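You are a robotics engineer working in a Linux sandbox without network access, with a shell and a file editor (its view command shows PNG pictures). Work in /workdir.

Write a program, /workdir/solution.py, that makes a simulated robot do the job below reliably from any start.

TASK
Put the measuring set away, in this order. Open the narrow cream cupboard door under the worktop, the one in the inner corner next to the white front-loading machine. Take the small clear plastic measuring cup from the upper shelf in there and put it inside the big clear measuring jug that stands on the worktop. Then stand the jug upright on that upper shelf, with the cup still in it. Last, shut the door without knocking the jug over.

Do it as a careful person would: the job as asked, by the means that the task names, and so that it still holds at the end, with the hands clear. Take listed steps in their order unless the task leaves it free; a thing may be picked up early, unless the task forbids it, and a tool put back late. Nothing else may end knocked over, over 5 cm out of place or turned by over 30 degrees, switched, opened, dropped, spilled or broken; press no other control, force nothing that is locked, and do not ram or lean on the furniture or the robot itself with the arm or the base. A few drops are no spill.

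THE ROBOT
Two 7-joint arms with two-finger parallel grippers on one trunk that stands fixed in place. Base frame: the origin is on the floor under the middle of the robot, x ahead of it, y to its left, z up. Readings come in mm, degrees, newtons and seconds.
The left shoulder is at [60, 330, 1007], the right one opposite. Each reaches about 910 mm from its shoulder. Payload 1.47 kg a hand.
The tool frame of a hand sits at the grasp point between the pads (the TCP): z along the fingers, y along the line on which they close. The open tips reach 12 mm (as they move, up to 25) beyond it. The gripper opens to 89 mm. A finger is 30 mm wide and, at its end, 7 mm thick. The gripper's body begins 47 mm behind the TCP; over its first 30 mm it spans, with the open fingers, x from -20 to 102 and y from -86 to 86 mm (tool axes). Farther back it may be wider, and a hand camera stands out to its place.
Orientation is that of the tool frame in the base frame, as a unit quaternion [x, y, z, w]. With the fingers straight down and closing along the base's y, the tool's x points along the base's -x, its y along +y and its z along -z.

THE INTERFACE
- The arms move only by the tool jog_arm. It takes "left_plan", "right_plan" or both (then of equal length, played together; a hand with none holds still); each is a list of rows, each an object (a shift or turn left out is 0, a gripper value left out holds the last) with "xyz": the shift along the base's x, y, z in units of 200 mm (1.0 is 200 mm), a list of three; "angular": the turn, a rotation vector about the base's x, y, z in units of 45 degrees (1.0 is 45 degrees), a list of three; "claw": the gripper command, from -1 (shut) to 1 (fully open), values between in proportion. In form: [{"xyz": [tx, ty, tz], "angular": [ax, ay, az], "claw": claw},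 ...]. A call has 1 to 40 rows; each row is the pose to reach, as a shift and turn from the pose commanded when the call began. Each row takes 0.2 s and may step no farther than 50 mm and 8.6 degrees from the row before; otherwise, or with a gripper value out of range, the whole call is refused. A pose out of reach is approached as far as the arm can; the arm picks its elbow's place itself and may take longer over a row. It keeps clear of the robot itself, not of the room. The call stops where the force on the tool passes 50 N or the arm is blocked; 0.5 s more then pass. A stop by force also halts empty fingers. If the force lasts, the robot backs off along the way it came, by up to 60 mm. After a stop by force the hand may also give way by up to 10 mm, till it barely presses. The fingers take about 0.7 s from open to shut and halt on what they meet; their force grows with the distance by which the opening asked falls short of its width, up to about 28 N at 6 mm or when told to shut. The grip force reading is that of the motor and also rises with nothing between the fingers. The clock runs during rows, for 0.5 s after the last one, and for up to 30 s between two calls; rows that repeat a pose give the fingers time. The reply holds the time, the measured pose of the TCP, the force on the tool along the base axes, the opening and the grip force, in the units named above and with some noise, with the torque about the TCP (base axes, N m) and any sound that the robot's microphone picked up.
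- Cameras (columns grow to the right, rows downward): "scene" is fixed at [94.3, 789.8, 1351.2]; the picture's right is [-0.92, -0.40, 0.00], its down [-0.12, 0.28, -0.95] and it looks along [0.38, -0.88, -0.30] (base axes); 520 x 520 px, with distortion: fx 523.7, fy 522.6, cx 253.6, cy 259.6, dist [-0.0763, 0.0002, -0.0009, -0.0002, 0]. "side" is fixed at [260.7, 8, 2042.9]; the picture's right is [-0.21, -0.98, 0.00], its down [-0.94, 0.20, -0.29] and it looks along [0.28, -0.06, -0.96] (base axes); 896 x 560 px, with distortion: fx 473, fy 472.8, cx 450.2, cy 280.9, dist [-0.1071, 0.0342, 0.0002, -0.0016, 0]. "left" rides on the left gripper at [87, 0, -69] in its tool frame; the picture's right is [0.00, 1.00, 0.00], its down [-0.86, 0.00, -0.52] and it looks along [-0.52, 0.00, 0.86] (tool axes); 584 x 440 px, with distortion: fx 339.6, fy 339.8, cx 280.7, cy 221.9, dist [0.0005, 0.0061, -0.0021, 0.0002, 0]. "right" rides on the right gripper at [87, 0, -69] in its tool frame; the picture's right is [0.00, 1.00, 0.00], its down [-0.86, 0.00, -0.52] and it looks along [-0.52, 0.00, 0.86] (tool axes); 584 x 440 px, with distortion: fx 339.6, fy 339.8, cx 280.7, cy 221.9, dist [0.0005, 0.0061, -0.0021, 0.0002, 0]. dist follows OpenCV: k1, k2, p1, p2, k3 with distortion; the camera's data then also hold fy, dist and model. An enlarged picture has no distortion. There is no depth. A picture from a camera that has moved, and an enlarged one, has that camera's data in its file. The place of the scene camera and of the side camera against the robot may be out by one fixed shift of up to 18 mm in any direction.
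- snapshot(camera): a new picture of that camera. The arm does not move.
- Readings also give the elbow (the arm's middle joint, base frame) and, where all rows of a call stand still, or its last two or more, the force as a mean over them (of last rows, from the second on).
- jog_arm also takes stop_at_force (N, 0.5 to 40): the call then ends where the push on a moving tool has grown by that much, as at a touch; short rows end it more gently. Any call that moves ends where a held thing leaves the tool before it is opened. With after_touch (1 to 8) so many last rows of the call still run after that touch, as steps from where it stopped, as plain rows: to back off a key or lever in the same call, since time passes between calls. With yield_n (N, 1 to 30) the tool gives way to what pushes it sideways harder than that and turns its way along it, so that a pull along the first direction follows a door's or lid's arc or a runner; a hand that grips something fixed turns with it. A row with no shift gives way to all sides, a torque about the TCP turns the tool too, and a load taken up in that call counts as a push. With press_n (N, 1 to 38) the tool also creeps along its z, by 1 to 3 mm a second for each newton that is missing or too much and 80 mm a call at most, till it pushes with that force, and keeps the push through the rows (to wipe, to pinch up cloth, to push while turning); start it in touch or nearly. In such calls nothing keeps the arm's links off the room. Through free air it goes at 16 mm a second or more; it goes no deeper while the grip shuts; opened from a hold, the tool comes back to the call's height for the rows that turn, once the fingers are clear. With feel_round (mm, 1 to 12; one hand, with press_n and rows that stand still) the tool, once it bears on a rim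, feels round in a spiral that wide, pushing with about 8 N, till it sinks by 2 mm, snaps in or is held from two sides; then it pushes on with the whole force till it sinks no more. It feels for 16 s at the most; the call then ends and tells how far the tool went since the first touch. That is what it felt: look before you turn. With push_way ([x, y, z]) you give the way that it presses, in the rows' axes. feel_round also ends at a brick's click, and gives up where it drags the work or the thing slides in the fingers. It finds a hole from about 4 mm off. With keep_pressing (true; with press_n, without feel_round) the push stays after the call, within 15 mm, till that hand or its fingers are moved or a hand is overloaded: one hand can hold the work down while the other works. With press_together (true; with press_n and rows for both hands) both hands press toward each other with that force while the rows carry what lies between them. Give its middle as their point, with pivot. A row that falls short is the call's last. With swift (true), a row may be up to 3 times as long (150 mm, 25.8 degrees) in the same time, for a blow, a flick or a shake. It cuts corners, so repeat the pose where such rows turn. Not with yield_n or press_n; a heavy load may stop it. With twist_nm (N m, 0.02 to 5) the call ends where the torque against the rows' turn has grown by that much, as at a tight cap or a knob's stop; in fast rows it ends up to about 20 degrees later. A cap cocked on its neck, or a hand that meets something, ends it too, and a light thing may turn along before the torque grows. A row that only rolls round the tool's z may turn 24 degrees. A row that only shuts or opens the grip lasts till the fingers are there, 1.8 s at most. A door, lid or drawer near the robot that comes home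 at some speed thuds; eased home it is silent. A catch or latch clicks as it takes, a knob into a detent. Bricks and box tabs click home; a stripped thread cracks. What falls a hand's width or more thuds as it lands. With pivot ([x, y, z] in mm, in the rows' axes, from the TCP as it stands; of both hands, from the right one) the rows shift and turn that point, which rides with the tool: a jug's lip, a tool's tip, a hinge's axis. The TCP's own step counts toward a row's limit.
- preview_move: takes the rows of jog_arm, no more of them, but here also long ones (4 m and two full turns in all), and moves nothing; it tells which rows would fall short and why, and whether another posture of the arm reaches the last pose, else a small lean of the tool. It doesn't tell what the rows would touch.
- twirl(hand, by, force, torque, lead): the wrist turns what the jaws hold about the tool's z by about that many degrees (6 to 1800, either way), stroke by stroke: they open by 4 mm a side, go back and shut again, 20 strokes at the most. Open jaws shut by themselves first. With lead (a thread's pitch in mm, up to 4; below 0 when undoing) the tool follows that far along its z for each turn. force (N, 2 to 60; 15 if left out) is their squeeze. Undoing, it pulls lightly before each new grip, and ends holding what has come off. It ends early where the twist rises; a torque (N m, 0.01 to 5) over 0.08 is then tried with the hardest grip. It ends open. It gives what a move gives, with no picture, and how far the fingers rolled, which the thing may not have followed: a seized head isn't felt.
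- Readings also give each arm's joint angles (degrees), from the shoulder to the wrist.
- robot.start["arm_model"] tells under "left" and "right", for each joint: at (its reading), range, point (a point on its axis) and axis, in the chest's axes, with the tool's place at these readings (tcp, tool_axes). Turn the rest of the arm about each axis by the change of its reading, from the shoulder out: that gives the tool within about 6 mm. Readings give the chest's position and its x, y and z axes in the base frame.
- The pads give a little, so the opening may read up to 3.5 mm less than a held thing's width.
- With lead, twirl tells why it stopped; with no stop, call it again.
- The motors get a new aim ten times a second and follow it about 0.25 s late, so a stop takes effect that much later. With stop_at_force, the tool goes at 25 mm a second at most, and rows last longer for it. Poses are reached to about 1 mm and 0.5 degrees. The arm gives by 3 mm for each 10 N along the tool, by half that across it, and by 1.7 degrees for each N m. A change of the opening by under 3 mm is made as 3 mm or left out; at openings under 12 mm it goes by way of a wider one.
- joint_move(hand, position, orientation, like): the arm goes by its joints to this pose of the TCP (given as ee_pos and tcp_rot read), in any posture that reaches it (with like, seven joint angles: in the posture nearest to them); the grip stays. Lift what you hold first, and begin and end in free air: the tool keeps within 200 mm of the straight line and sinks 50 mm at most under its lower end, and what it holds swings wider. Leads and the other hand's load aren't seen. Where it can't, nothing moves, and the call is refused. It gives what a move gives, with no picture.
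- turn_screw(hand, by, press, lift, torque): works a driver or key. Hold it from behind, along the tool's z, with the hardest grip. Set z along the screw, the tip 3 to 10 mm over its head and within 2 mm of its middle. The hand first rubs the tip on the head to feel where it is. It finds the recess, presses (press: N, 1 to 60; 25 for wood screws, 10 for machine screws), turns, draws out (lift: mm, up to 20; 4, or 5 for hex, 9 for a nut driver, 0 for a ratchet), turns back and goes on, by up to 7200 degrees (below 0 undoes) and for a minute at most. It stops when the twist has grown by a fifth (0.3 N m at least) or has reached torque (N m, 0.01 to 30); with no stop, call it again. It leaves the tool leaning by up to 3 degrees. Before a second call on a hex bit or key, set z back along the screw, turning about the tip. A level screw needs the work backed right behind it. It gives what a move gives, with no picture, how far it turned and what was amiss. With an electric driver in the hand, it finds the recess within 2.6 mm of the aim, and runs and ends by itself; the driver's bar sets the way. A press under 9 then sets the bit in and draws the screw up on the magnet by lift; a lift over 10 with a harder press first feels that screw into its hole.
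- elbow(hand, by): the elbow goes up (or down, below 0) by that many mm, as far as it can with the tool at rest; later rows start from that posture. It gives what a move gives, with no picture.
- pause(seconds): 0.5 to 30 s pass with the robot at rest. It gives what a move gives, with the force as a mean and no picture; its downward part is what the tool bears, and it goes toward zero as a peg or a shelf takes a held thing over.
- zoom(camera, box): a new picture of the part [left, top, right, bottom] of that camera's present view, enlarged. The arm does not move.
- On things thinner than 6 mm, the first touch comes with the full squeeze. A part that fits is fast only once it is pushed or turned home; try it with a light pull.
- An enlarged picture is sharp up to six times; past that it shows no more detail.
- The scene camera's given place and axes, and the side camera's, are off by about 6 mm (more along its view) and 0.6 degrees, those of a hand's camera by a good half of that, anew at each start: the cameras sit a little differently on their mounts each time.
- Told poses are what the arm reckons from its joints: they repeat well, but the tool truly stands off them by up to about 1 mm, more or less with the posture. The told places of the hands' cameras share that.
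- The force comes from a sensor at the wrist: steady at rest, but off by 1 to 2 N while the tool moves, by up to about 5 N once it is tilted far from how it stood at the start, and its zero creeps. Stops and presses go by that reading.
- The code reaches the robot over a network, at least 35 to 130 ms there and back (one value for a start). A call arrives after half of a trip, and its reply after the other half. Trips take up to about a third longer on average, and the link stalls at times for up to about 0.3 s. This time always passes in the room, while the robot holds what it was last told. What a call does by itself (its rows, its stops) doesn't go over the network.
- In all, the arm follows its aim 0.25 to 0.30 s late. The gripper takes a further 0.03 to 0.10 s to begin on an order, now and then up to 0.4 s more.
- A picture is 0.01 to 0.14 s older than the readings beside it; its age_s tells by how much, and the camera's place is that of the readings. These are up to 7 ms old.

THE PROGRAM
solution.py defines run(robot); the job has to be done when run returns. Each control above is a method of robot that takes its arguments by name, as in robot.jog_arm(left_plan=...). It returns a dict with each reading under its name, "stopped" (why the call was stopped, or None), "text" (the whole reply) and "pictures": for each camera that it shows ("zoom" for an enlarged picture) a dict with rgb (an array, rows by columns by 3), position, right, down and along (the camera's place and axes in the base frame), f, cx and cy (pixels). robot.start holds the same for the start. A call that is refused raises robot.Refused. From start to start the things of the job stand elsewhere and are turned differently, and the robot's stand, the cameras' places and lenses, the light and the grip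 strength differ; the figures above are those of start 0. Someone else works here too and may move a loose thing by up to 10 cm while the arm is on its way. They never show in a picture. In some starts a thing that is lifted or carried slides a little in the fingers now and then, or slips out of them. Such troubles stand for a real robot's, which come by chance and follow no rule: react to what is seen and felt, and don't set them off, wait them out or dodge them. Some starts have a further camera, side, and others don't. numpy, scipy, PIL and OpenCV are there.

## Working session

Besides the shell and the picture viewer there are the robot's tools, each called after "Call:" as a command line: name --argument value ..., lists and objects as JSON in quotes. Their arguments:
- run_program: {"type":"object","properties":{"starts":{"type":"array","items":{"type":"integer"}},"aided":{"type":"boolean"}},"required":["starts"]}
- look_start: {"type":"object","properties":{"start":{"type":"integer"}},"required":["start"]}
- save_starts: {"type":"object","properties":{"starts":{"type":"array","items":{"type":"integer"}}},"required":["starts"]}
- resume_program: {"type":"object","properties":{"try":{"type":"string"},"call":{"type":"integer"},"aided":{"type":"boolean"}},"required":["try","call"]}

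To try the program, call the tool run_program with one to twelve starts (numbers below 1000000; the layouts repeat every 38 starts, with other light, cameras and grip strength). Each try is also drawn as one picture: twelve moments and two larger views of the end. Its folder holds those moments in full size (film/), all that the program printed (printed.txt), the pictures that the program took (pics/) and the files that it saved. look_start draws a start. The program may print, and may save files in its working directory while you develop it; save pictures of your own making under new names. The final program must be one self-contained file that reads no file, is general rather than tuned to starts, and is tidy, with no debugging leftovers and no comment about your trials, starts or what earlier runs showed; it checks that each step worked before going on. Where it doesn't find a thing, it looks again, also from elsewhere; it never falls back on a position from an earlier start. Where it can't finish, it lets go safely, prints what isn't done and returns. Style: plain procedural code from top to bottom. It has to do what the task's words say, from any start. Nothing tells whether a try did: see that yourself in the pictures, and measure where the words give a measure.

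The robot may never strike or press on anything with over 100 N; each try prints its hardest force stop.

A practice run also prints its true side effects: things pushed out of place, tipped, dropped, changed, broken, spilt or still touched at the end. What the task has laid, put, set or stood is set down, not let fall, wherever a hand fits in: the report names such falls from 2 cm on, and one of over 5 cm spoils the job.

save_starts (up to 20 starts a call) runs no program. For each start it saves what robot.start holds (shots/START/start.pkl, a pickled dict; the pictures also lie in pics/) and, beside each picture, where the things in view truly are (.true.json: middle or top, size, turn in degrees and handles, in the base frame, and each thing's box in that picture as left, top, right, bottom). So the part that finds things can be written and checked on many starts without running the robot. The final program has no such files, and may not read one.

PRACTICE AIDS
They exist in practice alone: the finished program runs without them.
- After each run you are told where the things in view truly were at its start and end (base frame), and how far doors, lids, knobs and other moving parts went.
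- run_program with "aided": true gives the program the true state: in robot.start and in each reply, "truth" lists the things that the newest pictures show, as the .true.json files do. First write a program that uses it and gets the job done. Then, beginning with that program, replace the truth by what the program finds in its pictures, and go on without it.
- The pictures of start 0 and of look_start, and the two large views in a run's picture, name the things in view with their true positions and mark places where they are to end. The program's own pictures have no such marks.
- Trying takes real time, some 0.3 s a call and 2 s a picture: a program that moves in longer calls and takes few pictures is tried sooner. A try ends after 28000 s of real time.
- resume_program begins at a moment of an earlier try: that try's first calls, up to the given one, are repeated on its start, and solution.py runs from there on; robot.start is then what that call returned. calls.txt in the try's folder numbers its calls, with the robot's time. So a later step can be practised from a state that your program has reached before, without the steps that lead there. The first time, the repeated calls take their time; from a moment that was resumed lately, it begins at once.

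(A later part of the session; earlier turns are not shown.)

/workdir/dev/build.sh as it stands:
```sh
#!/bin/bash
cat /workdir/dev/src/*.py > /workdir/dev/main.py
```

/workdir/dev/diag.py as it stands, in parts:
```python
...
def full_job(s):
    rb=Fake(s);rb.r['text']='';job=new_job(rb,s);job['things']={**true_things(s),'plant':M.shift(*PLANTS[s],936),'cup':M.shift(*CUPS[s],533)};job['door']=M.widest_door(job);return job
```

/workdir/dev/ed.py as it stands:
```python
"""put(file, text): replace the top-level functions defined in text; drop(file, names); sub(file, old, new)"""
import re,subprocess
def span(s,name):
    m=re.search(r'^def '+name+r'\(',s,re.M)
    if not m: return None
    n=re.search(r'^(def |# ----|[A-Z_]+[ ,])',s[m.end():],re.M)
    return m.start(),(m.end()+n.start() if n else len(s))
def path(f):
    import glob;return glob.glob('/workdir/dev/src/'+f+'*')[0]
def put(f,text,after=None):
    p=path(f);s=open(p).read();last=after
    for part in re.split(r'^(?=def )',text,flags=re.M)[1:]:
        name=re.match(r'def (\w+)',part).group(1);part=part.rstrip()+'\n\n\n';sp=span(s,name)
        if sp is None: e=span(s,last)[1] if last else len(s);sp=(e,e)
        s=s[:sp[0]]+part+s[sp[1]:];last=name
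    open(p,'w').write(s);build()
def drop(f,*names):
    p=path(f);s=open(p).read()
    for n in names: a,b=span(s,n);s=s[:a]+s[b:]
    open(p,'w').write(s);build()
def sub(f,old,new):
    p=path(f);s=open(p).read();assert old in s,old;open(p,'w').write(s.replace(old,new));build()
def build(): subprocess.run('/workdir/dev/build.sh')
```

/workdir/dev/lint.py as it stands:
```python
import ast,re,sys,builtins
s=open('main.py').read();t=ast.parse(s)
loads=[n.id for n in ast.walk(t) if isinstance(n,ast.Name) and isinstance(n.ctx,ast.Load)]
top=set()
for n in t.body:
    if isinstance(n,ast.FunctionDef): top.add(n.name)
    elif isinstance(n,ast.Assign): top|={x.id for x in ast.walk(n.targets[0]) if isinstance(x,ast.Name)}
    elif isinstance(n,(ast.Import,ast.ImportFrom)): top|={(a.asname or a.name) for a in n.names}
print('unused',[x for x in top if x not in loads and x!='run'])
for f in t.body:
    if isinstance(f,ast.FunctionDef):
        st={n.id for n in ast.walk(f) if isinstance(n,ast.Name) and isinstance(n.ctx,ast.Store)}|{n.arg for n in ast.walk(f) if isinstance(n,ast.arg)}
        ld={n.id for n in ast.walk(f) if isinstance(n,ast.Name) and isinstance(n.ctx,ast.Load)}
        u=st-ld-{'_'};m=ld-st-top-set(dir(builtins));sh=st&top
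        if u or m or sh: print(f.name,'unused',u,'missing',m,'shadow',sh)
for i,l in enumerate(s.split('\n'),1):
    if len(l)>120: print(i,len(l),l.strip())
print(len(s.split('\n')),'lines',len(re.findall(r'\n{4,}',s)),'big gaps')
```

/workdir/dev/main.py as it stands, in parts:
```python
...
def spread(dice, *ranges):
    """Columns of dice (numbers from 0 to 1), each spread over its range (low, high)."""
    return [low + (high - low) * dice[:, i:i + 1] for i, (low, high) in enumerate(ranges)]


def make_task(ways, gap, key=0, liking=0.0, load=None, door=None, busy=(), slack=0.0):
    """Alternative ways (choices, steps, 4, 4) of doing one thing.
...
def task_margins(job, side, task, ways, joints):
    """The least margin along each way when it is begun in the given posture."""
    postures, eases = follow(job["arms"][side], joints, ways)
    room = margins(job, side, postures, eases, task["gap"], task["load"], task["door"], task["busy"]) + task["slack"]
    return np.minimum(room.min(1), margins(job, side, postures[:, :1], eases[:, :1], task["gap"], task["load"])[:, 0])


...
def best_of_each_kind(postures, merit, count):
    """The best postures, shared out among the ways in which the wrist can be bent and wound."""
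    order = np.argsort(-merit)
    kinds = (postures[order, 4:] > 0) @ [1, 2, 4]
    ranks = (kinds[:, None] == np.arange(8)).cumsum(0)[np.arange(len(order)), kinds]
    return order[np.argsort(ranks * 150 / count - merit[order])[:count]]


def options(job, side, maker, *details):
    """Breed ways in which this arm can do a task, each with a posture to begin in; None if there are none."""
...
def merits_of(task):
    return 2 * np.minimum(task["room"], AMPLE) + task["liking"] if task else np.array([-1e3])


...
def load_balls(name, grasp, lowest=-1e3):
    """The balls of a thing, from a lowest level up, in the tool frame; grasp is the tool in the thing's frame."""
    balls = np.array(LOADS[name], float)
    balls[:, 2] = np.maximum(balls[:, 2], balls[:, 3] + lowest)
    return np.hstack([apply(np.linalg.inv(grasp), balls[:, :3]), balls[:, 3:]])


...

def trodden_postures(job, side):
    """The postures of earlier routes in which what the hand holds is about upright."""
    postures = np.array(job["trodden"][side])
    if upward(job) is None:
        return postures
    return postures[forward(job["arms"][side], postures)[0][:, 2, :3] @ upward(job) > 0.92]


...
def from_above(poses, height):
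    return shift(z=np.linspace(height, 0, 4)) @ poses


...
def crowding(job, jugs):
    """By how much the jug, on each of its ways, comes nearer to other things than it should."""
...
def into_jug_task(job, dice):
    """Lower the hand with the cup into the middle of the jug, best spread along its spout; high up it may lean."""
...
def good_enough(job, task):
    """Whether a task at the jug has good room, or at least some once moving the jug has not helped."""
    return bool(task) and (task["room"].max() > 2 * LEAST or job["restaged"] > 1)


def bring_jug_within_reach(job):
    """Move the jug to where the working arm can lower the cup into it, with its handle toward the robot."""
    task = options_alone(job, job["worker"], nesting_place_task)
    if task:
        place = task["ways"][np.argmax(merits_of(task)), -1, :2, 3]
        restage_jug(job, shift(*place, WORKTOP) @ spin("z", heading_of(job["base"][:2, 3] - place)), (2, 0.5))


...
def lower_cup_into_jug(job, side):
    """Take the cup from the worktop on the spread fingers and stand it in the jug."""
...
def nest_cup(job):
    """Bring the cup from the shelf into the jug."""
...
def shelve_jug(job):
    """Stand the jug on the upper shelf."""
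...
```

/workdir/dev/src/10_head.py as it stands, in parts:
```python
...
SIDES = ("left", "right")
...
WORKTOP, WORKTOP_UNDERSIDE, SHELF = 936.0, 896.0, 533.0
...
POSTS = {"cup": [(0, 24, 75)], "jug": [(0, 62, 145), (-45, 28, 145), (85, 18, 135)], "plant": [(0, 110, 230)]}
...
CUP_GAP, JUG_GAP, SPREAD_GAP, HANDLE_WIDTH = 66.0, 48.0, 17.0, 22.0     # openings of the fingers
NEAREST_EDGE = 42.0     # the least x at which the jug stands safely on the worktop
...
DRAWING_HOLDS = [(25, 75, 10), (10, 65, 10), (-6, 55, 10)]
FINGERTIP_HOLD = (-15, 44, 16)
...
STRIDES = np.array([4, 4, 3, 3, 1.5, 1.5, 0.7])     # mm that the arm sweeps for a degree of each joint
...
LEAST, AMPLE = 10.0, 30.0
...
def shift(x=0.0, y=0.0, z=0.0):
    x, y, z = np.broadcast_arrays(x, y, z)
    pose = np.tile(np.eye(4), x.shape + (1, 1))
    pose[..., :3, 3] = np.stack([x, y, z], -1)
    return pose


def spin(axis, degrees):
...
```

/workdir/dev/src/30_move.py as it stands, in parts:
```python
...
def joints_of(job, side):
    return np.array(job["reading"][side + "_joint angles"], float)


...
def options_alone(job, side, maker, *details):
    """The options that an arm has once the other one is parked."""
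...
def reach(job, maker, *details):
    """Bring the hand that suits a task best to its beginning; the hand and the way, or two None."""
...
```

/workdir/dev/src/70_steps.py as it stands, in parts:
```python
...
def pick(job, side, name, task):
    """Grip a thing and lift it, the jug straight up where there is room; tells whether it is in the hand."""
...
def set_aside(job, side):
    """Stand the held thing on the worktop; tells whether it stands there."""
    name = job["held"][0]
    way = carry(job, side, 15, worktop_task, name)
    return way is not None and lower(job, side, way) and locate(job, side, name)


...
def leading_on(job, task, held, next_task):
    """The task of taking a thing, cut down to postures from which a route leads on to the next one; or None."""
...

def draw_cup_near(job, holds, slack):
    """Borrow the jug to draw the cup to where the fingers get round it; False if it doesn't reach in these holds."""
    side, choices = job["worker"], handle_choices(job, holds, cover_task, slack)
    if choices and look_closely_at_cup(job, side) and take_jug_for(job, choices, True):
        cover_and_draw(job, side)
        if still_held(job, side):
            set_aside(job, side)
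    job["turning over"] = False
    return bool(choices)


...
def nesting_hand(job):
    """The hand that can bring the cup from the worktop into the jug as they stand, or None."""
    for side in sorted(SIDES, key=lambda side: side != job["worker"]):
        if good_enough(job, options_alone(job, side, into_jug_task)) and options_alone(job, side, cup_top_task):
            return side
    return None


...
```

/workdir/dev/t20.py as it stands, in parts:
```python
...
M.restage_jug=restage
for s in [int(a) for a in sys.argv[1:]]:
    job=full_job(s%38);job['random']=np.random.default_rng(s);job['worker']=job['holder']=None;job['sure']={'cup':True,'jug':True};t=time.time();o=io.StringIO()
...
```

```bash
cd /workdir/dev; python3 - <<'E'
from ed import *
put('20','''
def likely_goals(job, side, postures, loss):
    """A mixed choice of the postures that are near the present one and cost little in merit."""
    far = np.abs(postures - joints_of(job, side)) @ STRIDES + 1e4 * (np.abs(postures).max(1) > 176)
    return best_of_each_kind(postures, job["random"].gumbel(0, 6, len(far)) - (loss + far / 2) / 25, 70)


def goal_postures(job, side, task):
    """Some of the task's ways, their postures (also mirrored at the shoulder), and what each costs in merit."""
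    loss = 25 * (merits_of(task).max() - merits_of(task))
    twins = (task["begins"] * [1, -1, 1, 1, 1, 1, 1] + [0, 180, 0, 180, 180, 180, 180]) % 360 - 180
    twinned = likely_goals(job, side, twins, loss)
    room = task_margins(job, side, task, task["ways"][twinned], twins[twinned])
    twinned = twinned[room > np.clip(task["room"][twinned] - 5, LEAST, AMPLE - 5)]
    ways, postures = np.append(np.arange(len(loss)), twinned), np.vstack([task["begins"], twins[twinned]])
    picks = likely_goals(job, side, postures, loss[ways])
    return task["ways"][ways[picks]], postures[picks], loss[ways[picks]]
''',after='trodden_postures')
put('60','''
def closeness(job, name, places):
    """By how much a thing at each of these places would leave too little room for a hand beside the others."""
    lacking = [POSTS[other][0][1] + 130 - np.linalg.norm(places - pose[:2, 3], axis=1)
               for other, pose in job["things"].items() if other != name]
    return np.maximum(lacking, 0).sum(0)


def nesting_place_task(job, dice):
    """Lower the cup into the jug as if that stood elsewhere: near its place, and with a free way to get there."""
    jug = job["things"]["jug"]
    x, y = spread(dice[:, 3:], (NEAREST_EDGE, 300), (-720, 60))
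    moves = shift(*np.linspace(0, 1, 9) * np.array([x - jug[0, 3], y - jug[1, 3]]))
    task = into_jug_task({"things": {"jug": moves[:, -1:] @ jug}}, dice)
    liking = np.minimum(x[:, 0], NEAREST_EDGE + 50) / 2 - np.linalg.norm(moves[:, -1, :3, 3], axis=1) / 8
    return {**task, "liking": liking - closeness(job, "jug", np.hstack([x, y])) / 2 - 20 * crowding(job, moves @ jug)}


def worktop_task(job, dice, grasp, name):
    """Lower a thing on the worktop, handy for the working arm and clear of other things."""
    x, y, yaw = spread(dice, (NEAREST_EDGE - 12 * (name == "cup"), 260), (-720, 60), (-200, 200))
    stands, places = shift(x, y, WORKTOP) @ spin("z", yaw), np.hstack([x, y])
    away = np.linalg.norm(places - job["arms"][job["worker"]]["points"][0, :2], axis=1)
    liking = -((away - 490) / 45) ** 4 - np.abs(places - [110, -250]) @ [1 / 8, 1 / 20] - closeness(job, name, places) / 2
    return make_task(from_above(stands @ grasp, 75), CUP_GAP, 3, liking, load_balls(name, grasp, 15), busy=(name,))
''',after='into_jug_task')
put('70','''
def move_cup(job, task):
    """Take the cup by its sides and stand it on a handy place of the worktop."""
    side = job["worker"]
    held = "cup", np.linalg.inv(job["things"]["cup"]) @ task["ways"][np.argmax(task["room"]), -1]
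    if pick(job, side, "cup", leading_on(job, task, held, options(job, side, worktop_task, held[1], "cup"))):
        set_aside(job, side)


def fetch_cup(job):
    """Take the cup from the shelf and stand it on the worktop; False if it is out of all reach."""
    task = options(job, job["worker"], cup_side_task, job["things"]["cup"])
    if merits_of(task).max() < 2.4 * LEAST and draw_cup_near(job, DRAWING_HOLDS, -LEAST / 2):
        return True
    if not task:
        return draw_cup_near(job, DRAWING_HOLDS + [FINGERTIP_HOLD], LEAST)
    move_cup(job, task)
    return True
''',after='draw_cup_near')
E
sed -n '/^def nesting_hand/,/^def shelve_jug/p' src/70_steps.py; python3 lint.py
```

```text
def nesting_hand(job):
    """The hand that can bring the cup from the worktop into the jug as they stand, or None."""
    for side in sorted(SIDES, key=lambda side: side != job["worker"]):
        if good_enough(job, options_alone(job, side, into_jug_task)) and options_alone(job, side, cup_top_task):
            return side
    return None


def lower_cup_into_jug(job, side):
    """Take the cup from the worktop on the spread fingers and stand it in the jug."""
    if not (pick(job, side, "cup", options_alone(job, side, cup_top_task)) and cup_on_fingers(job, side)):
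        return
    for _ in range(3):
        task = options(job, side, into_jug_task)
        way = reach_with(job, side, task)
        way = None if way is None else aimed_anew(job, side, "jug", task, way)
        if way is not None and lower(job, side, way):
            locate(job, side, "cup")
        if not (still_held(job, side) and job["sure"]["jug"]):
            break
    if still_held(job, side):
        set_aside(job, side)


def nest_cup(job):
    """Bring the cup from the shelf into the jug."""
    for _ in range(14):
        if not (let_go(job) and know(job, "jug") and know(job, "cup")):
            return False
        if job["worker"] is None:
            choose_worker(job)
        if cup_is_in_jug(job):
            del job["things"]["cup"]
            park(job, SIDES[job["worker"] == "left"])
            return True
        if in_cupboard(job["things"]["cup"]):
            if not fetch_cup(job):
                return False
        elif side := nesting_hand(job):
            lower_cup_into_jug(job, side)
        else:
            bring_jug_within_reach(job)
    return False


def shelve_jug(job):
unused []
look_task unused {'job'} missing set() shadow set()
cup_side_task unused {'job'} missing set() shadow set()
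shelf_task unused {'job'} missing set() shadow set()
worked unused set() missing {'refusal'} shadow set()
1378 122 liking = -((away - 490) / 45) ** 4 - np.abs(places - [110, -250]) @ [1 / 8, 1 / 20] - closeness(job, name, places) / 2
1743 lines 0 big gaps
```

```bash
cd /workdir/dev; python3 - <<'E'
from ed import *
sub('60','''    liking = -((away - 490) / 45) ** 4 - np.abs(places - [110, -250]) @ [1 / 8, 1 / 20] - closeness(job, name, places) / 2
''','''    liking = -((away - 490) / 45) ** 4 - np.abs(places - [110, -250]) @ [1 / 8, 1 / 20]
    liking -= closeness(job, name, places) / 2
''')
sub('70','Whether a task at the jug has good room','Whether a task has good room')
put('70','''
def nesting_hand(job):
    """The hand that can bring the cup from the worktop into the jug as they stand, or None."""
    for side in sorted(SIDES, key=lambda side: side != job["worker"]):
        if all(good_enough(job, options_alone(job, side, maker)) for maker in (into_jug_task, cup_top_task)):
            return side
    return None


def rearrange(job):
    """Move the cup if the working arm can't well dip into it where it stands, or else the jug."""
    side, cup = job["worker"], job["things"]["cup"]
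    handy = good_enough(job, options_alone(job, side, cup_top_task))
    task = None if handy else options_alone(job, side, cup_side_task, cup)
    if task:
        move_cup(job, task)
    else:
        bring_jug_within_reach(job)
''')
sub('70','''            lower_cup_into_jug(job, side)
        else:
            bring_jug_within_reach(job)
''','''            lower_cup_into_jug(job, side)
        else:
            rearrange(job)
''')
E
python3 lint.py | tail -2
# offline flow with random displacement of things, to find dead ends
cat > t31.py <<'E'
exec(open('t20.py').read().split('for s in [int')[0])
an=M.aimed_anew
def aimed(job,side,name,task,way):
    R=job['trouble']
    if R.random()<0.2 and job['moves']<2:
        for _ in range(100):
            a=R.uniform(0,6.28);d=R.uniform(40,100);P=M.shift(d*np.cos(a),d*np.sin(a))@job['things'][name];x,y,z=P[:3,3]
            ok=(85<x<390 and -328<y<-41) if z<800 else x>(25 if name=='jug' else 5) and all(np.linalg.norm(P[:2,3]-o[:2,3])>M.POSTS[k][0][1]+M.POSTS[name][0][1]+40 for k,o in job['things'].items() if k!=name and o[2,3]>800)
            if ok:
                job['things'][name]=P;job['moves']+=1;print(f'<{name}>{x:.0f},{y:.0f}',end='');return None
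    return an(job,side,name,task,way)
M.aimed_anew=aimed
for s in [int(a) for a in sys.argv[1:]]:
    job=full_job(s%38);job['random']=np.random.default_rng(s);job['trouble']=np.random.default_rng(s+7);job['moves']=0;job['worker']=job['holder']=None;job['sure']={'cup':True,'jug':True};t=time.time();o=io.StringIO()
    try:
        with contextlib.redirect_stdout(o): ok=M.nest_cup(job) and M.shelve_jug(job)
    except Exception as e:
        import traceback;ok='CRASH '+traceback.format_exc()[-400:]
    print(s,ok,round(job['robot'].r['clock']),round(time.time()-t),o.getvalue().replace(' shelf [30, 30, 30]','S')[:300],flush=True)
E
(timeout 570 python3 t20.py 62 66 53 64 > o3.txt & timeout 570 python3 t31.py 1 4 22 24 33 > o4.txt; wait); cat o3.txt o4.txt
```

```text
worked unused set() missing {'refusal'} shadow set()
1755 lines 0 big gaps
62 True 196 47 |Rcup |rRJ 62/-111>0/-71|Rcup  shelf [30, 30, 30]|rRJ 173/-81>0/0|Rjug 
66 True 276 60  cover [41, 43, 50]|rRJ 171/61>0/0 cover [41, 43, 49]|Rjug |Rcup |Rcup  shelf [30, 30, 30]|Rjug 
53 True 235 46  cover [29, 31, 34]|Rjug |Rcup |Rcup  shelf [30, 30, 30]|Rjug 
64 True 185 47 |Lcup |lRJ 46/50>0/0|Lcup  shelf [30, 30, 30]XX|Ljug 
1 True 157 29 |Rcup |Rcup S|Rjug 
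4 CRASH ~~~^^^^^^^^^^^^^^^^^^^^^^^^^^^
  File "/workdir/dev/main.py", line 1034, in search
    find_plant(job, snapshot(job, side))
    ~~~~~~~~~~^^^^^^^^^^^^^^^^^^^^^^^^^^
  File "/workdir/dev/main.py", line 990, in find_plant
    red, green, blue = cv2.blur(view["rgb"], (3, 3)).astype(float).transpose(2, 0, 1)
                                ~~~~^^^^^^^
TypeError: 'NoneType' object is not subscriptable
 100 24 |Rcup <cup>196,-114|Rcup |Rcup <cup>18,-455
22 CRASH ~~~^^^^^^^^^^^^^^^^^^^^^^^^^^^
  File "/workdir/dev/main.py", line 1034, in search
    find_plant(job, snapshot(job, side))
    ~~~~~~~~~~^^^^^^^^^^^^^^^^^^^^^^^^^^
  File "/workdir/dev/main.py", line 990, in find_plant
    red, green, blue = cv2.blur(view["rgb"], (3, 3)).astype(float).transpose(2, 0, 1)
                                ~~~~^^^^^^^
TypeError: 'NoneType' object is not subscriptable
 84 19 |Rcup <cup>123,-208|Rcup |Rcup <cup>180,-545
24 CRASH ~~~^^^^^^^^^^^^^^^^^^^^^^^^^^^
  File "/workdir/dev/main.py", line 1034, in search
    find_plant(job, snapshot(job, side))
    ~~~~~~~~~~^^^^^^^^^^^^^^^^^^^^^^^^^^
  File "/workdir/dev/main.py", line 990, in find_plant
    red, green, blue = cv2.blur(view["rgb"], (3, 3)).astype(float).transpose(2, 0, 1)
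                                ~~~~^^^^^^^
TypeError: 'NoneType' object is not subscriptable
 57 17 |Rcup <jug>56,-268|rRJ 46/-110>33/-110
33 CRASH ~~~^^^^^^^^^^^^^^^^^^^^^^^^^^^
  File "/workdir/dev/main.py", line 1034, in search
    find_plant(job, snapshot(job, side))
    ~~~~~~~~~~^^^^^^^^^^^^^^^^^^^^^^^^^^
  File "/workdir/dev/main.py", line 990, in find_plant
    red, green, blue = cv2.blur(view["rgb"], (3, 3)).astype(float).transpose(2, 0, 1)
                                ~~~~^^^^^^^
TypeError: 'NoneType' object is not subscriptable
 178 39 |Rcup |rRJ 71/141>10/68|Rcup <jug>87,-289S|rRJ 150/58>4/0|Rjug <jug>38,-385
```

```bash
cd /workdir/dev; sed -i 's/^M.aimed_anew=aimed/M.aimed_anew=aimed;M.find_plant=lambda j,v:None/' t31.py
(python3 t31.py $(seq 76 2 151) > o1.txt 2>&1 & python3 t31.py $(seq 77 2 151) > o2.txt 2>&1; wait); echo done
```

```text
Still running in the background as job /tmp/bash_jobs.1000/382fa79e2cb7 (pid 3780).
```

```bash
cd /workdir/dev; sleep 570; cat o1.txt o2.txt | sed 's/  */ /g; s/cover \[[0-9, ]*\]/c/g' | sort -n | awk '$2!="True" || $3>400' ; cat o1.txt o2.txt | wc -l
```

```text
78 True 414 136 c c|Rjug <jug>80,-546 c c|Rjug |Rcup <cup>186,-255 c|Rjug |Rcup |Rcup S|Rjug 
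85 False 8 31 c c
107 True 417 87 c|rRJ 146/167>0/30 c|Rjug <jug>50,-381 c|rRJ 149/129>0/-0 c|Rjug |Rcup |Rcup S|Rjug <jug>123,-406|Rjug 
116 True 406 107 c c|Rjug |Rcup <cup>99,-190 c|Rjug <jug>89,-734 c|Rjug |Rcup |Rcup S|Rjug 
119 True 404 89 c<jug>297,-149|NoneRJ 237/88>258/88 c|rRJ 238/78>0/-0 c|Rjug <jug>183,-244 c|Rjug |Rcup |Rcup S|Rjug 
123 False 8 30 c c
55
```

```bash
cd /workdir/dev; for i in $(seq 55); do pgrep -f t31.py >/dev/null || break; sleep 10; done; cat o1.txt o2.txt | sed 's/  */ /g; s/cover \[[0-9, ]*\]/c/g' | sort -n | awk '$2!="True" || $3>400 || /X/' ; cat o1.txt o2.txt | wc -l
```

```text
78 True 414 136 c c|Rjug <jug>80,-546 c c|Rjug |Rcup <cup>186,-255 c|Rjug |Rcup |Rcup S|Rjug 
84 True 275 71 c|Rjug |Rcup |Rcup SX|Rjug 
85 False 8 31 c c
89 True 342 100 c|lRJ 154/-114>0/0 c|Ljug |Lcup |Lcup SXX|Ljug 
107 True 417 87 c|rRJ 146/167>0/30 c|Rjug <jug>50,-381 c|rRJ 149/129>0/-0 c|Rjug |Rcup |Rcup S|Rjug <jug>123,-406|Rjug 
116 True 406 107 c c|Rjug |Rcup <cup>99,-190 c|Rjug <jug>89,-734 c|Rjug |Rcup |Rcup S|Rjug 
119 True 404 89 c<jug>297,-149|NoneRJ 237/88>258/88 c|rRJ 238/78>0/-0 c|Rjug <jug>183,-244 c|Rjug |Rcup |Rcup S|Rjug 
122 True 238 57 c|Rjug |Rcup |Rcup SX|Rjug 
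123 False 8 30 c c
140 True 206 56 |Lcup |lRJ 52/48>0/0|Lcup SX|Ljug 
148 True 186 57 |Rcup |rRJ 71/143>0/60|Rcup SX|rRJ 173/38>0/-0|Rjug 
149 True 431 71 c<jug>205,-85|NoneRJ 225/65>245/65 c<jug>202,0|NoneRJ 226/49>298/49 c|rRJ 337/64>0/44 c|Rjug |Rcup |Rcup S|Rjug 
76
```

```bash
cd /workdir/dev; cp main.py ../solution.py; rm -rf src_042; cp -r src src_042; md5sum ../solution.py
```

```text
dd59d3aee1449944b1b758dc98a9d8e6  ../solution.py
```

Call:
run_program --starts '[126,127,128,129,130,131,132,133,134,135,136,137]'

```text
start 126: the program ran to its end; ended at 583 s after 238 calls; force stops 0; side effects: none; picture: runs/042_start126/film.png
truly, at the start (base frame, mm): corner cupboard door middle [675.0, -49.0, 530.0], turned to 0.0 degrees (shut 0.0, open 72.0); measuring jug middle [578.0, -236.0, 1008.0], turned 87.0 degrees
truly, at the end (base frame, mm): corner cupboard door middle [675.0, -49.0, 530.0], turned to -0.0 degrees (shut 0.0, open 72.0); egg water measure middle [809.0, -168.0, 575.0], turned -17.0 degrees; measuring jug middle [793.0, -158.0, 605.0], turned 145.0 degrees; top corner cupboard shelf top [893.0, -267.0, 533.0], turned -135.0 degrees
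truly, parts that move: corner cupboard door turns from 0 (shut) to 72 (open) degrees: 0 at the start, 0 to 70 on the way, -0 at the end; tumble dryer programme dial turns from 0 (shut) to 300 (open) degrees: -0 at the start, -0 to -0 on the way, -0 at the end; tumble dryer power button slides from 0 (shut) to 2 (open) mm: -0 at the start, -0 to -0 on the way, -0 at the end; tumble dryer start button slides from 0 (shut) to 2 (open) mm: -0 at the start, -0 to -0 on the way, -0 at the end; tumble dryer door turns from 0 (shut) to 100 (open) degrees: 0 at the start, 0 to 0 on the way, 0 at the end; dishwasher door turns from 0 (shut) to 88 (open) degrees: -0 at the start, -0 to -0 on the way, -0 at the end

start 127: the program ran to its end; ended at 603 s after 232 calls; force stops 0; side effects: none; picture: runs/042_start127/film.png
truly, at the start (base frame, mm): corner cupboard door middle [612.0, 343.0, 530.0], turned to 0.0 degrees (shut 0.0, open 72.0); measuring jug middle [662.0, 270.0, 1008.0], turned -62.0 degrees
truly, at the end (base frame, mm): corner cupboard door middle [612.0, 343.0, 530.0], turned to -0.0 degrees (shut 0.0, open 72.0); egg water measure middle [761.0, 357.0, 575.0], turned -160.0 degrees; measuring jug middle [748.0, 345.0, 605.0], turned -148.0 degrees; top corner cupboard shelf top [920.0, 343.0, 533.0], turned -90.0 degrees
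truly, parts that move: corner cupboard door turns from 0 (shut) to 72 (open) degrees: 0 at the start, 0 to 69.6 on the way, -0 at the end; tumble dryer start button slides from 0 (shut) to 2 (open) mm: -0 at the start, -0 to -0 on the way, -0 at the end; tumble dryer power button slides from 0 (shut) to 2 (open) mm: -0 at the start, -0 to -0 on the way, -0 at the end; tumble dryer programme dial turns from 0 (shut) to 300 (open) degrees: -0 at the start, -0 to -0 on the way, -0 at the end; tumble dryer door turns from 0 (shut) to 100 (open) degrees: 0 at the start, 0 to 0 on the way, 0 at the end; dishwasher door turns from 0 (shut) to 88 (open) degrees: -0 at the start, -0 to -0 on the way, -0 at the end; kettle switch turns from 0 (shut) to 14 (open) degrees: 0 at the start, 0 to 0 on the way, 0 at the end

start 128: the program ran to its end; ended at 358 s after 161 calls; force stops 0; side effects: none; picture: runs/042_start128/film.png
truly, at the start (base frame, mm): corner cupboard door middle [604.0, -190.0, 530.0], turned to 0.0 degrees (shut 0.0, open 72.0); measuring jug middle [403.0, -495.0, 1008.0], turned 74.0 degrees
truly, at the end (base frame, mm): corner cupboard door middle [560.0, 15.0, 530.0], turned to 69.9 degrees (shut 0.0, open 72.0); egg water measure middle [876.0, -443.0, 553.0], turned 47.0 degrees; measuring jug middle [484.0, -439.0, 1008.0], turned 110.0 degrees; top corner cupboard shelf top [823.0, -408.0, 533.0], turned -135.0 degrees; tumble dryer power button middle [619.0, 62.0, 762.0], slid to -0.0 (shut 0.0, open 2.0); tumble dryer start button middle [662.0, 20.0, 762.0], slid to -0.0 (shut 0.0, open 2.0); tumble dryer programme dial middle [497.0, 173.0, 778.0], turned to -0.0 degrees (shut 0.0, open 300.0)
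truly, parts that move: corner cupboard door turns from 0 (shut) to 72 (open) degrees: 0 at the start, 0 to 69.9 on the way, 69.9 at the end; tumble dryer programme dial turns from 0 (shut) to 300 (open) degrees: -0 at the start, -0 to -0 on the way, -0 at the end; tumble dryer start button slides from 0 (shut) to 2 (open) mm: -0 at the start, -0 to -0 on the way, -0 at the end; tumble dryer power button slides from 0 (shut) to 2 (open) mm: -0 at the start, -0 to -0 on the way, -0 at the end; tumble dryer door turns from 0 (shut) to 100 (open) degrees: 0 at the start, 0 to 0 on the way, 0 at the end; dishwasher door turns from 0 (shut) to 88 (open) degrees: -0 at the start, -0 to -0 on the way, -0 at the end
Not done: put the cup into the jug; stand the jug on the shelf; shut the door

start 129: the program ran to its end; ended at 479 s after 209 calls; force stops 0; side effects: none; picture: runs/042_start129/film.png
truly, at the start (base frame, mm): corner cupboard door middle [604.0, -120.0, 530.0], turned to 0.0 degrees (shut 0.0, open 72.0); measuring jug middle [654.0, -150.0, 1008.0], turned 162.0 degrees
truly, at the end (base frame, mm): corner cupboard door middle [604.0, -120.0, 530.0], turned to -0.0 degrees (shut 0.0, open 72.0); egg water measure middle [750.0, -286.0, 575.0], turned -137.0 degrees; measuring jug middle [734.0, -274.0, 605.0], turned 139.0 degrees; top corner cupboard shelf top [823.0, -337.0, 533.0], turned -135.0 degrees
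truly, parts that move: corner cupboard door turns from 0 (shut) to 72 (open) degrees: 0 at the start, 0 to 69.3 on the way, -0 at the end; tumble dryer programme dial turns from 0 (shut) to 300 (open) degrees: -0 at the start, -0 to -0 on the way, -0 at the end; tumble dryer power button slides from 0 (shut) to 2 (open) mm: -0 at the start, -0 to -0 on the way, -0 at the end; tumble dryer start button slides from 0 (shut) to 2 (open) mm: -0 at the start, -0 to -0 on the way, -0 at the end; washing machine start button slides from 0 (shut) to 2 (open) mm: -0 at the start, -0 to -0 on the way, -0 at the end; tumble dryer door turns from 0 (shut) to 100 (open) degrees: 0 at the start, 0 to 0 on the way, 0 at the end; dishwasher door turns from 0 (shut) to 88 (open) degrees: -0 at the start, -0 to -0 on the way, -0 at the end

start 130: the program ran to its end; ended at 496 s after 206 calls; force stops 0; side effects: none; picture: runs/042_start130/film.png
truly, at the start (base frame, mm): corner cupboard door middle [604.0, -120.0, 530.0], turned to 0.0 degrees (shut 0.0, open 72.0); measuring jug middle [732.0, -65.0, 1008.0], turned -145.0 degrees
truly, at the end (base frame, mm): corner cupboard door middle [604.0, -120.0, 530.0], turned to -0.0 degrees (shut 0.0, open 72.0); egg water measure middle [759.0, -246.0, 575.0], turned -45.0 degrees; measuring jug middle [744.0, -238.0, 605.0], turned 141.0 degrees; top corner cupboard shelf top [823.0, -337.0, 533.0], turned -135.0 degrees
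truly, parts that move: corner cupboard door turns from 0 (shut) to 72 (open) degrees: 0 at the start, 0 to 70.2 on the way, -0 at the end; tumble dryer programme dial turns from 0 (shut) to 300 (open) degrees: -0 at the start, -0 to -0 on the way, -0 at the end; tumble dryer power button slides from 0 (shut) to 2 (open) mm: -0 at the start, -0 to -0 on the way, -0 at the end; tumble dryer start button slides from 0 (shut) to 2 (open) mm: -0 at the start, -0 to -0 on the way, -0 at the end; tumble dryer door turns from 0 (shut) to 100 (open) degrees: 0 at the start, 0 to 0 on the way, 0 at the end; washing machine start button slides from 0 (shut) to 2 (open) mm: -0 at the start, -0 to -0 on the way, -0 at the end

start 131: the program ran to its end; ended at 1011 s after 454 calls; force stops 0; side effects: none; picture: runs/042_start131/film.png
truly, at the start (base frame, mm): corner cupboard door middle [604.0, -120.0, 530.0], turned to 0.0 degrees (shut 0.0, open 72.0); measuring jug middle [807.0, -357.0, 1008.0], turned 139.0 degrees
truly, at the end (base frame, mm): corner cupboard door middle [560.0, 85.0, 530.0], turned to 69.9 degrees (shut 0.0, open 72.0); egg water measure middle [514.0, -304.0, 978.0], turned 167.0 degrees; measuring jug middle [510.0, -285.0, 1008.0], turned 105.0 degrees; potted thyme middle [733.0, -605.0, 1046.0], turned -135.0 degrees
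truly, parts that move: corner cupboard door turns from 0 (shut) to 72 (open) degrees: 0 at the start, 0 to 69.9 on the way, 69.9 at the end; tumble dryer power button slides from 0 (shut) to 2 (open) mm: -0 at the start, -0 to -0 on the way, -0 at the end; tumble dryer programme dial turns from 0 (shut) to 300 (open) degrees: -0 at the start, -0 to -0 on the way, -0 at the end; tumble dryer start button slides from 0 (shut) to 2 (open) mm: -0 at the start, -0 to -0 on the way, -0 at the end; dishwasher door turns from 0 (shut) to 88 (open) degrees: -0 at the start, -0 to -0 on the way, -0 at the end; tumble dryer door turns from 0 (shut) to 100 (open) degrees: 0 at the start, 0 to 0 on the way, 0 at the end
Not done: put the cup into the jug; stand the jug on the shelf; shut the door

start 132: the program ran to its end; ended at 799 s after 352 calls; force stops 0; side effects: none; picture: runs/042_start132/film.png
truly, at the start (base frame, mm): corner cupboard door middle [604.0, -120.0, 530.0], turned to 0.0 degrees (shut 0.0, open 72.0); measuring jug middle [669.0, -425.0, 1008.0], turned 81.0 degrees
truly, at the end (base frame, mm): corner cupboard door middle [604.0, -120.0, 530.0], turned to -0.0 degrees (shut 0.0, open 72.0); egg water measure middle [734.0, -238.0, 575.0], turned 154.0 degrees; measuring jug middle [721.0, -226.0, 605.0], turned 134.0 degrees
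truly, parts that move: corner cupboard door turns from 0 (shut) to 72 (open) degrees: 0 at the start, 0 to 70.7 on the way, -0 at the end; tumble dryer start button slides from 0 (shut) to 2 (open) mm: -0 at the start, -0 to -0 on the way, -0 at the end; tumble dryer power button slides from 0 (shut) to 2 (open) mm: -0 at the start, -0 to -0 on the way, -0 at the end; tumble dryer programme dial turns from 0 (shut) to 300 (open) degrees: -0 at the start, -0 to -0 on the way, -0 at the end; tumble dryer door turns from 0 (shut) to 100 (open) degrees: 0 at the start, 0 to 0 on the way, 0 at the end; dishwasher door turns from 0 (shut) to 88 (open) degrees: -0 at the start, -0 to -0 on the way, -0 at the end

start 133: the program ran to its end; ended at 68 s after 26 calls; force stops 0; side effects: none; picture: runs/042_start133/film.png
truly, at the start (base frame, mm): corner cupboard door middle [710.0, -84.0, 530.0], turned to 0.0 degrees (shut 0.0, open 72.0); measuring jug middle [523.0, -353.0, 1008.0], turned 120.0 degrees
truly, at the end (base frame, mm): corner cupboard door middle [665.0, 120.0, 530.0], turned to 69.5 degrees (shut 0.0, open 72.0); egg water measure middle [890.0, -444.0, 571.0], turned -129.0 degrees; measuring jug middle [523.0, -353.0, 1008.0], turned 120.0 degrees; top corner cupboard shelf top [929.0, -302.0, 533.0], turned -135.0 degrees; tumble dryer start button middle [768.0, 126.0, 762.0], slid to -0.0 (shut 0.0, open 2.0); tumble dryer power button middle [725.0, 168.0, 762.0], slid to -0.0 (shut 0.0, open 2.0); tumble dryer programme dial middle [603.0, 279.0, 778.0], turned to -0.0 degrees (shut 0.0, open 300.0)
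truly, parts that move: corner cupboard door turns from 0 (shut) to 72 (open) degrees: 0 at the start, 0 to 69.5 on the way, 69.5 at the end; tumble dryer start button slides from 0 (shut) to 2 (open) mm: -0 at the start, -0 to -0 on the way, -0 at the end; tumble dryer power button slides from 0 (shut) to 2 (open) mm: -0 at the start, -0 to -0 on the way, -0 at the end; tumble dryer programme dial turns from 0 (shut) to 300 (open) degrees: -0 at the start, -0 to -0 on the way, -0 at the end
Not done: put the cup into the jug; stand the jug on the shelf; shut the door

start 134: the program ran to its end; ended at 452 s after 197 calls; force stops 0; side effects: none; picture: runs/042_start134/film.png
truly, at the start (base frame, mm): corner cupboard door middle [604.0, -190.0, 530.0], turned to 0.0 degrees (shut 0.0, open 72.0); measuring jug middle [787.0, -84.0, 1008.0], turned -64.0 degrees
truly, at the end (base frame, mm): corner cupboard door middle [604.0, -190.0, 530.0], turned to -0.0 degrees (shut 0.0, open 72.0); egg water measure middle [731.0, -301.0, 575.0], turned 102.0 degrees; measuring jug middle [717.0, -290.0, 605.0], turned 134.0 degrees
truly, parts that move: corner cupboard door turns from 0 (shut) to 72 (open) degrees: 0 at the start, 0 to 70.1 on the way, -0 at the end; tumble dryer start button slides from 0 (shut) to 2 (open) mm: -0 at the start, -0 to -0 on the way, -0 at the end; tumble dryer power button slides from 0 (shut) to 2 (open) mm: -0 at the start, -0 to -0 on the way, -0 at the end; tumble dryer programme dial turns from 0 (shut) to 300 (open) degrees: -0 at the start, -0 to -0 on the way, -0 at the end; tumble dryer door turns from 0 (shut) to 100 (open) degrees: 0 at the start, 0 to 0 on the way, 0 at the end; washing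 machine start button slides from 0 (shut) to 2 (open) mm: -0 at the start, -0 to -0 on the way, -0 at the end; kettle switch turns from 0 (shut) to 14 (open) degrees: 0 at the start, 0 to 0 on the way, 0 at the end

start 135: the program ran to its end; ended at 519 s after 209 calls; force stops 0; side effects: none; picture: runs/042_start135/film.png
truly, at the start (base frame, mm): corner cupboard door middle [710.0, -84.0, 530.0], turned to 0.0 degrees (shut 0.0, open 72.0); measuring jug middle [775.0, -295.0, 1008.0], turned -154.0 degrees
truly, at the end (base frame, mm): corner cupboard door middle [710.0, -84.0, 530.0], turned to -0.0 degrees (shut 0.0, open 72.0); egg water measure middle [842.0, -218.0, 575.0], turned -174.0 degrees; measuring jug middle [827.0, -206.0, 605.0], turned 142.0 degrees; top corner cupboard shelf top [929.0, -302.0, 533.0], turned -135.0 degrees
truly, parts that move: corner cupboard door turns from 0 (shut) to 72 (open) degrees: 0 at the start, 0 to 69.9 on the way, -0 at the end; tumble dryer programme dial turns from 0 (shut) to 300 (open) degrees: -0 at the start, -0 to -0 on the way, -0 at the end; tumble dryer power button slides from 0 (shut) to 2 (open) mm: -0 at the start, -0 to -0 on the way, -0 at the end; tumble dryer start button slides from 0 (shut) to 2 (open) mm: -0 at the start, -0 to -0 on the way, -0 at the end; tumble dryer door turns from 0 (shut) to 100 (open) degrees: 0 at the start, 0 to 0 on the way, 0 at the end; dishwasher door turns from 0 (shut) to 88 (open) degrees: -0 at the start, -0 to -0 on the way, -0 at the end; washing machine start button slides from 0 (shut) to 2 (open) mm: -0 at the start, -0 to -0 on the way, -0 at the end

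start 136: the program ran to its end; ended at 346 s after 149 calls; force stops 0; side effects: none; picture: runs/042_start136/film.png
truly, at the start (base frame, mm): corner cupboard door middle [675.0, -261.0, 530.0], turned to 0.0 degrees (shut 0.0, open 72.0); measuring jug middle [610.0, -421.0, 1008.0], turned 144.0 degrees
truly, at the end (base frame, mm): corner cupboard door middle [675.0, -261.0, 530.0], turned to -0.0 degrees (shut 0.0, open 72.0); egg water measure middle [819.0, -405.0, 575.0], turned -35.0 degrees; measuring jug middle [803.0, -396.0, 605.0], turned 157.0 degrees; top corner cupboard shelf top [893.0, -479.0, 533.0], turned -135.0 degrees
truly, parts that move: corner cupboard door turns from 0 (shut) to 72 (open) degrees: 0 at the start, 0 to 69.7 on the way, -0 at the end; tumble dryer power button slides from 0 (shut) to 2 (open) mm: -0 at the start, -0 to -0 on the way, -0 at the end; tumble dryer programme dial turns from 0 (shut) to 300 (open) degrees: -0 at the start, -0 to -0 on the way, -0 at the end; tumble dryer start button slides from 0 (shut) to 2 (open) mm: -0 at the start, -0 to -0 on the way, -0 at the end; tumble dryer door turns from 0 (shut) to 100 (open) degrees: 0 at the start, 0 to 0 on the way, 0 at the end

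start 137: the program ran to its end; ended at 596 s after 252 calls; force stops 0; side effects: none; picture: runs/042_start137/film.png
truly, at the start (base frame, mm): corner cupboard door middle [675.0, -190.0, 530.0], turned to 0.0 degrees (shut 0.0, open 72.0); measuring jug middle [768.0, -206.0, 1008.0], turned -14.0 degrees
truly, at the end (base frame, mm): corner cupboard door middle [675.0, -190.0, 530.0], turned to -0.0 degrees (shut 0.0, open 72.0); egg water measure middle [830.0, -373.0, 575.0], turned 174.0 degrees; measuring jug middle [816.0, -361.0, 605.0], turned 133.0 degrees
truly, parts that move: corner cupboard door turns from 0 (shut) to 72 (open) degrees: 0 at the start, 0 to 69.6 on the way, -0 at the end; tumble dryer start button slides from 0 (shut) to 2 (open) mm: -0 at the start, -0 to -0 on the way, -0 at the end; tumble dryer power button slides from 0 (shut) to 2 (open) mm: -0 at the start, -0 to -0 on the way, -0 at the end; tumble dryer programme dial turns from 0 (shut) to 300 (open) degrees: -0 at the start, -0 to -0 on the way, -0 at the end; tumble dryer door turns from 0 (shut) to 100 (open) degrees: 0 at the start, 0 to 0 on the way, 0 at the end; dishwasher door turns from 0 (shut) to 88 (open) degrees: -0 at the start, -0 to -0 on the way, -0 at the end; washing machine start button slides from 0 (shut) to 2 (open) mm: -0 at the start, -0 to -0 on the way, -0 at the end
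```

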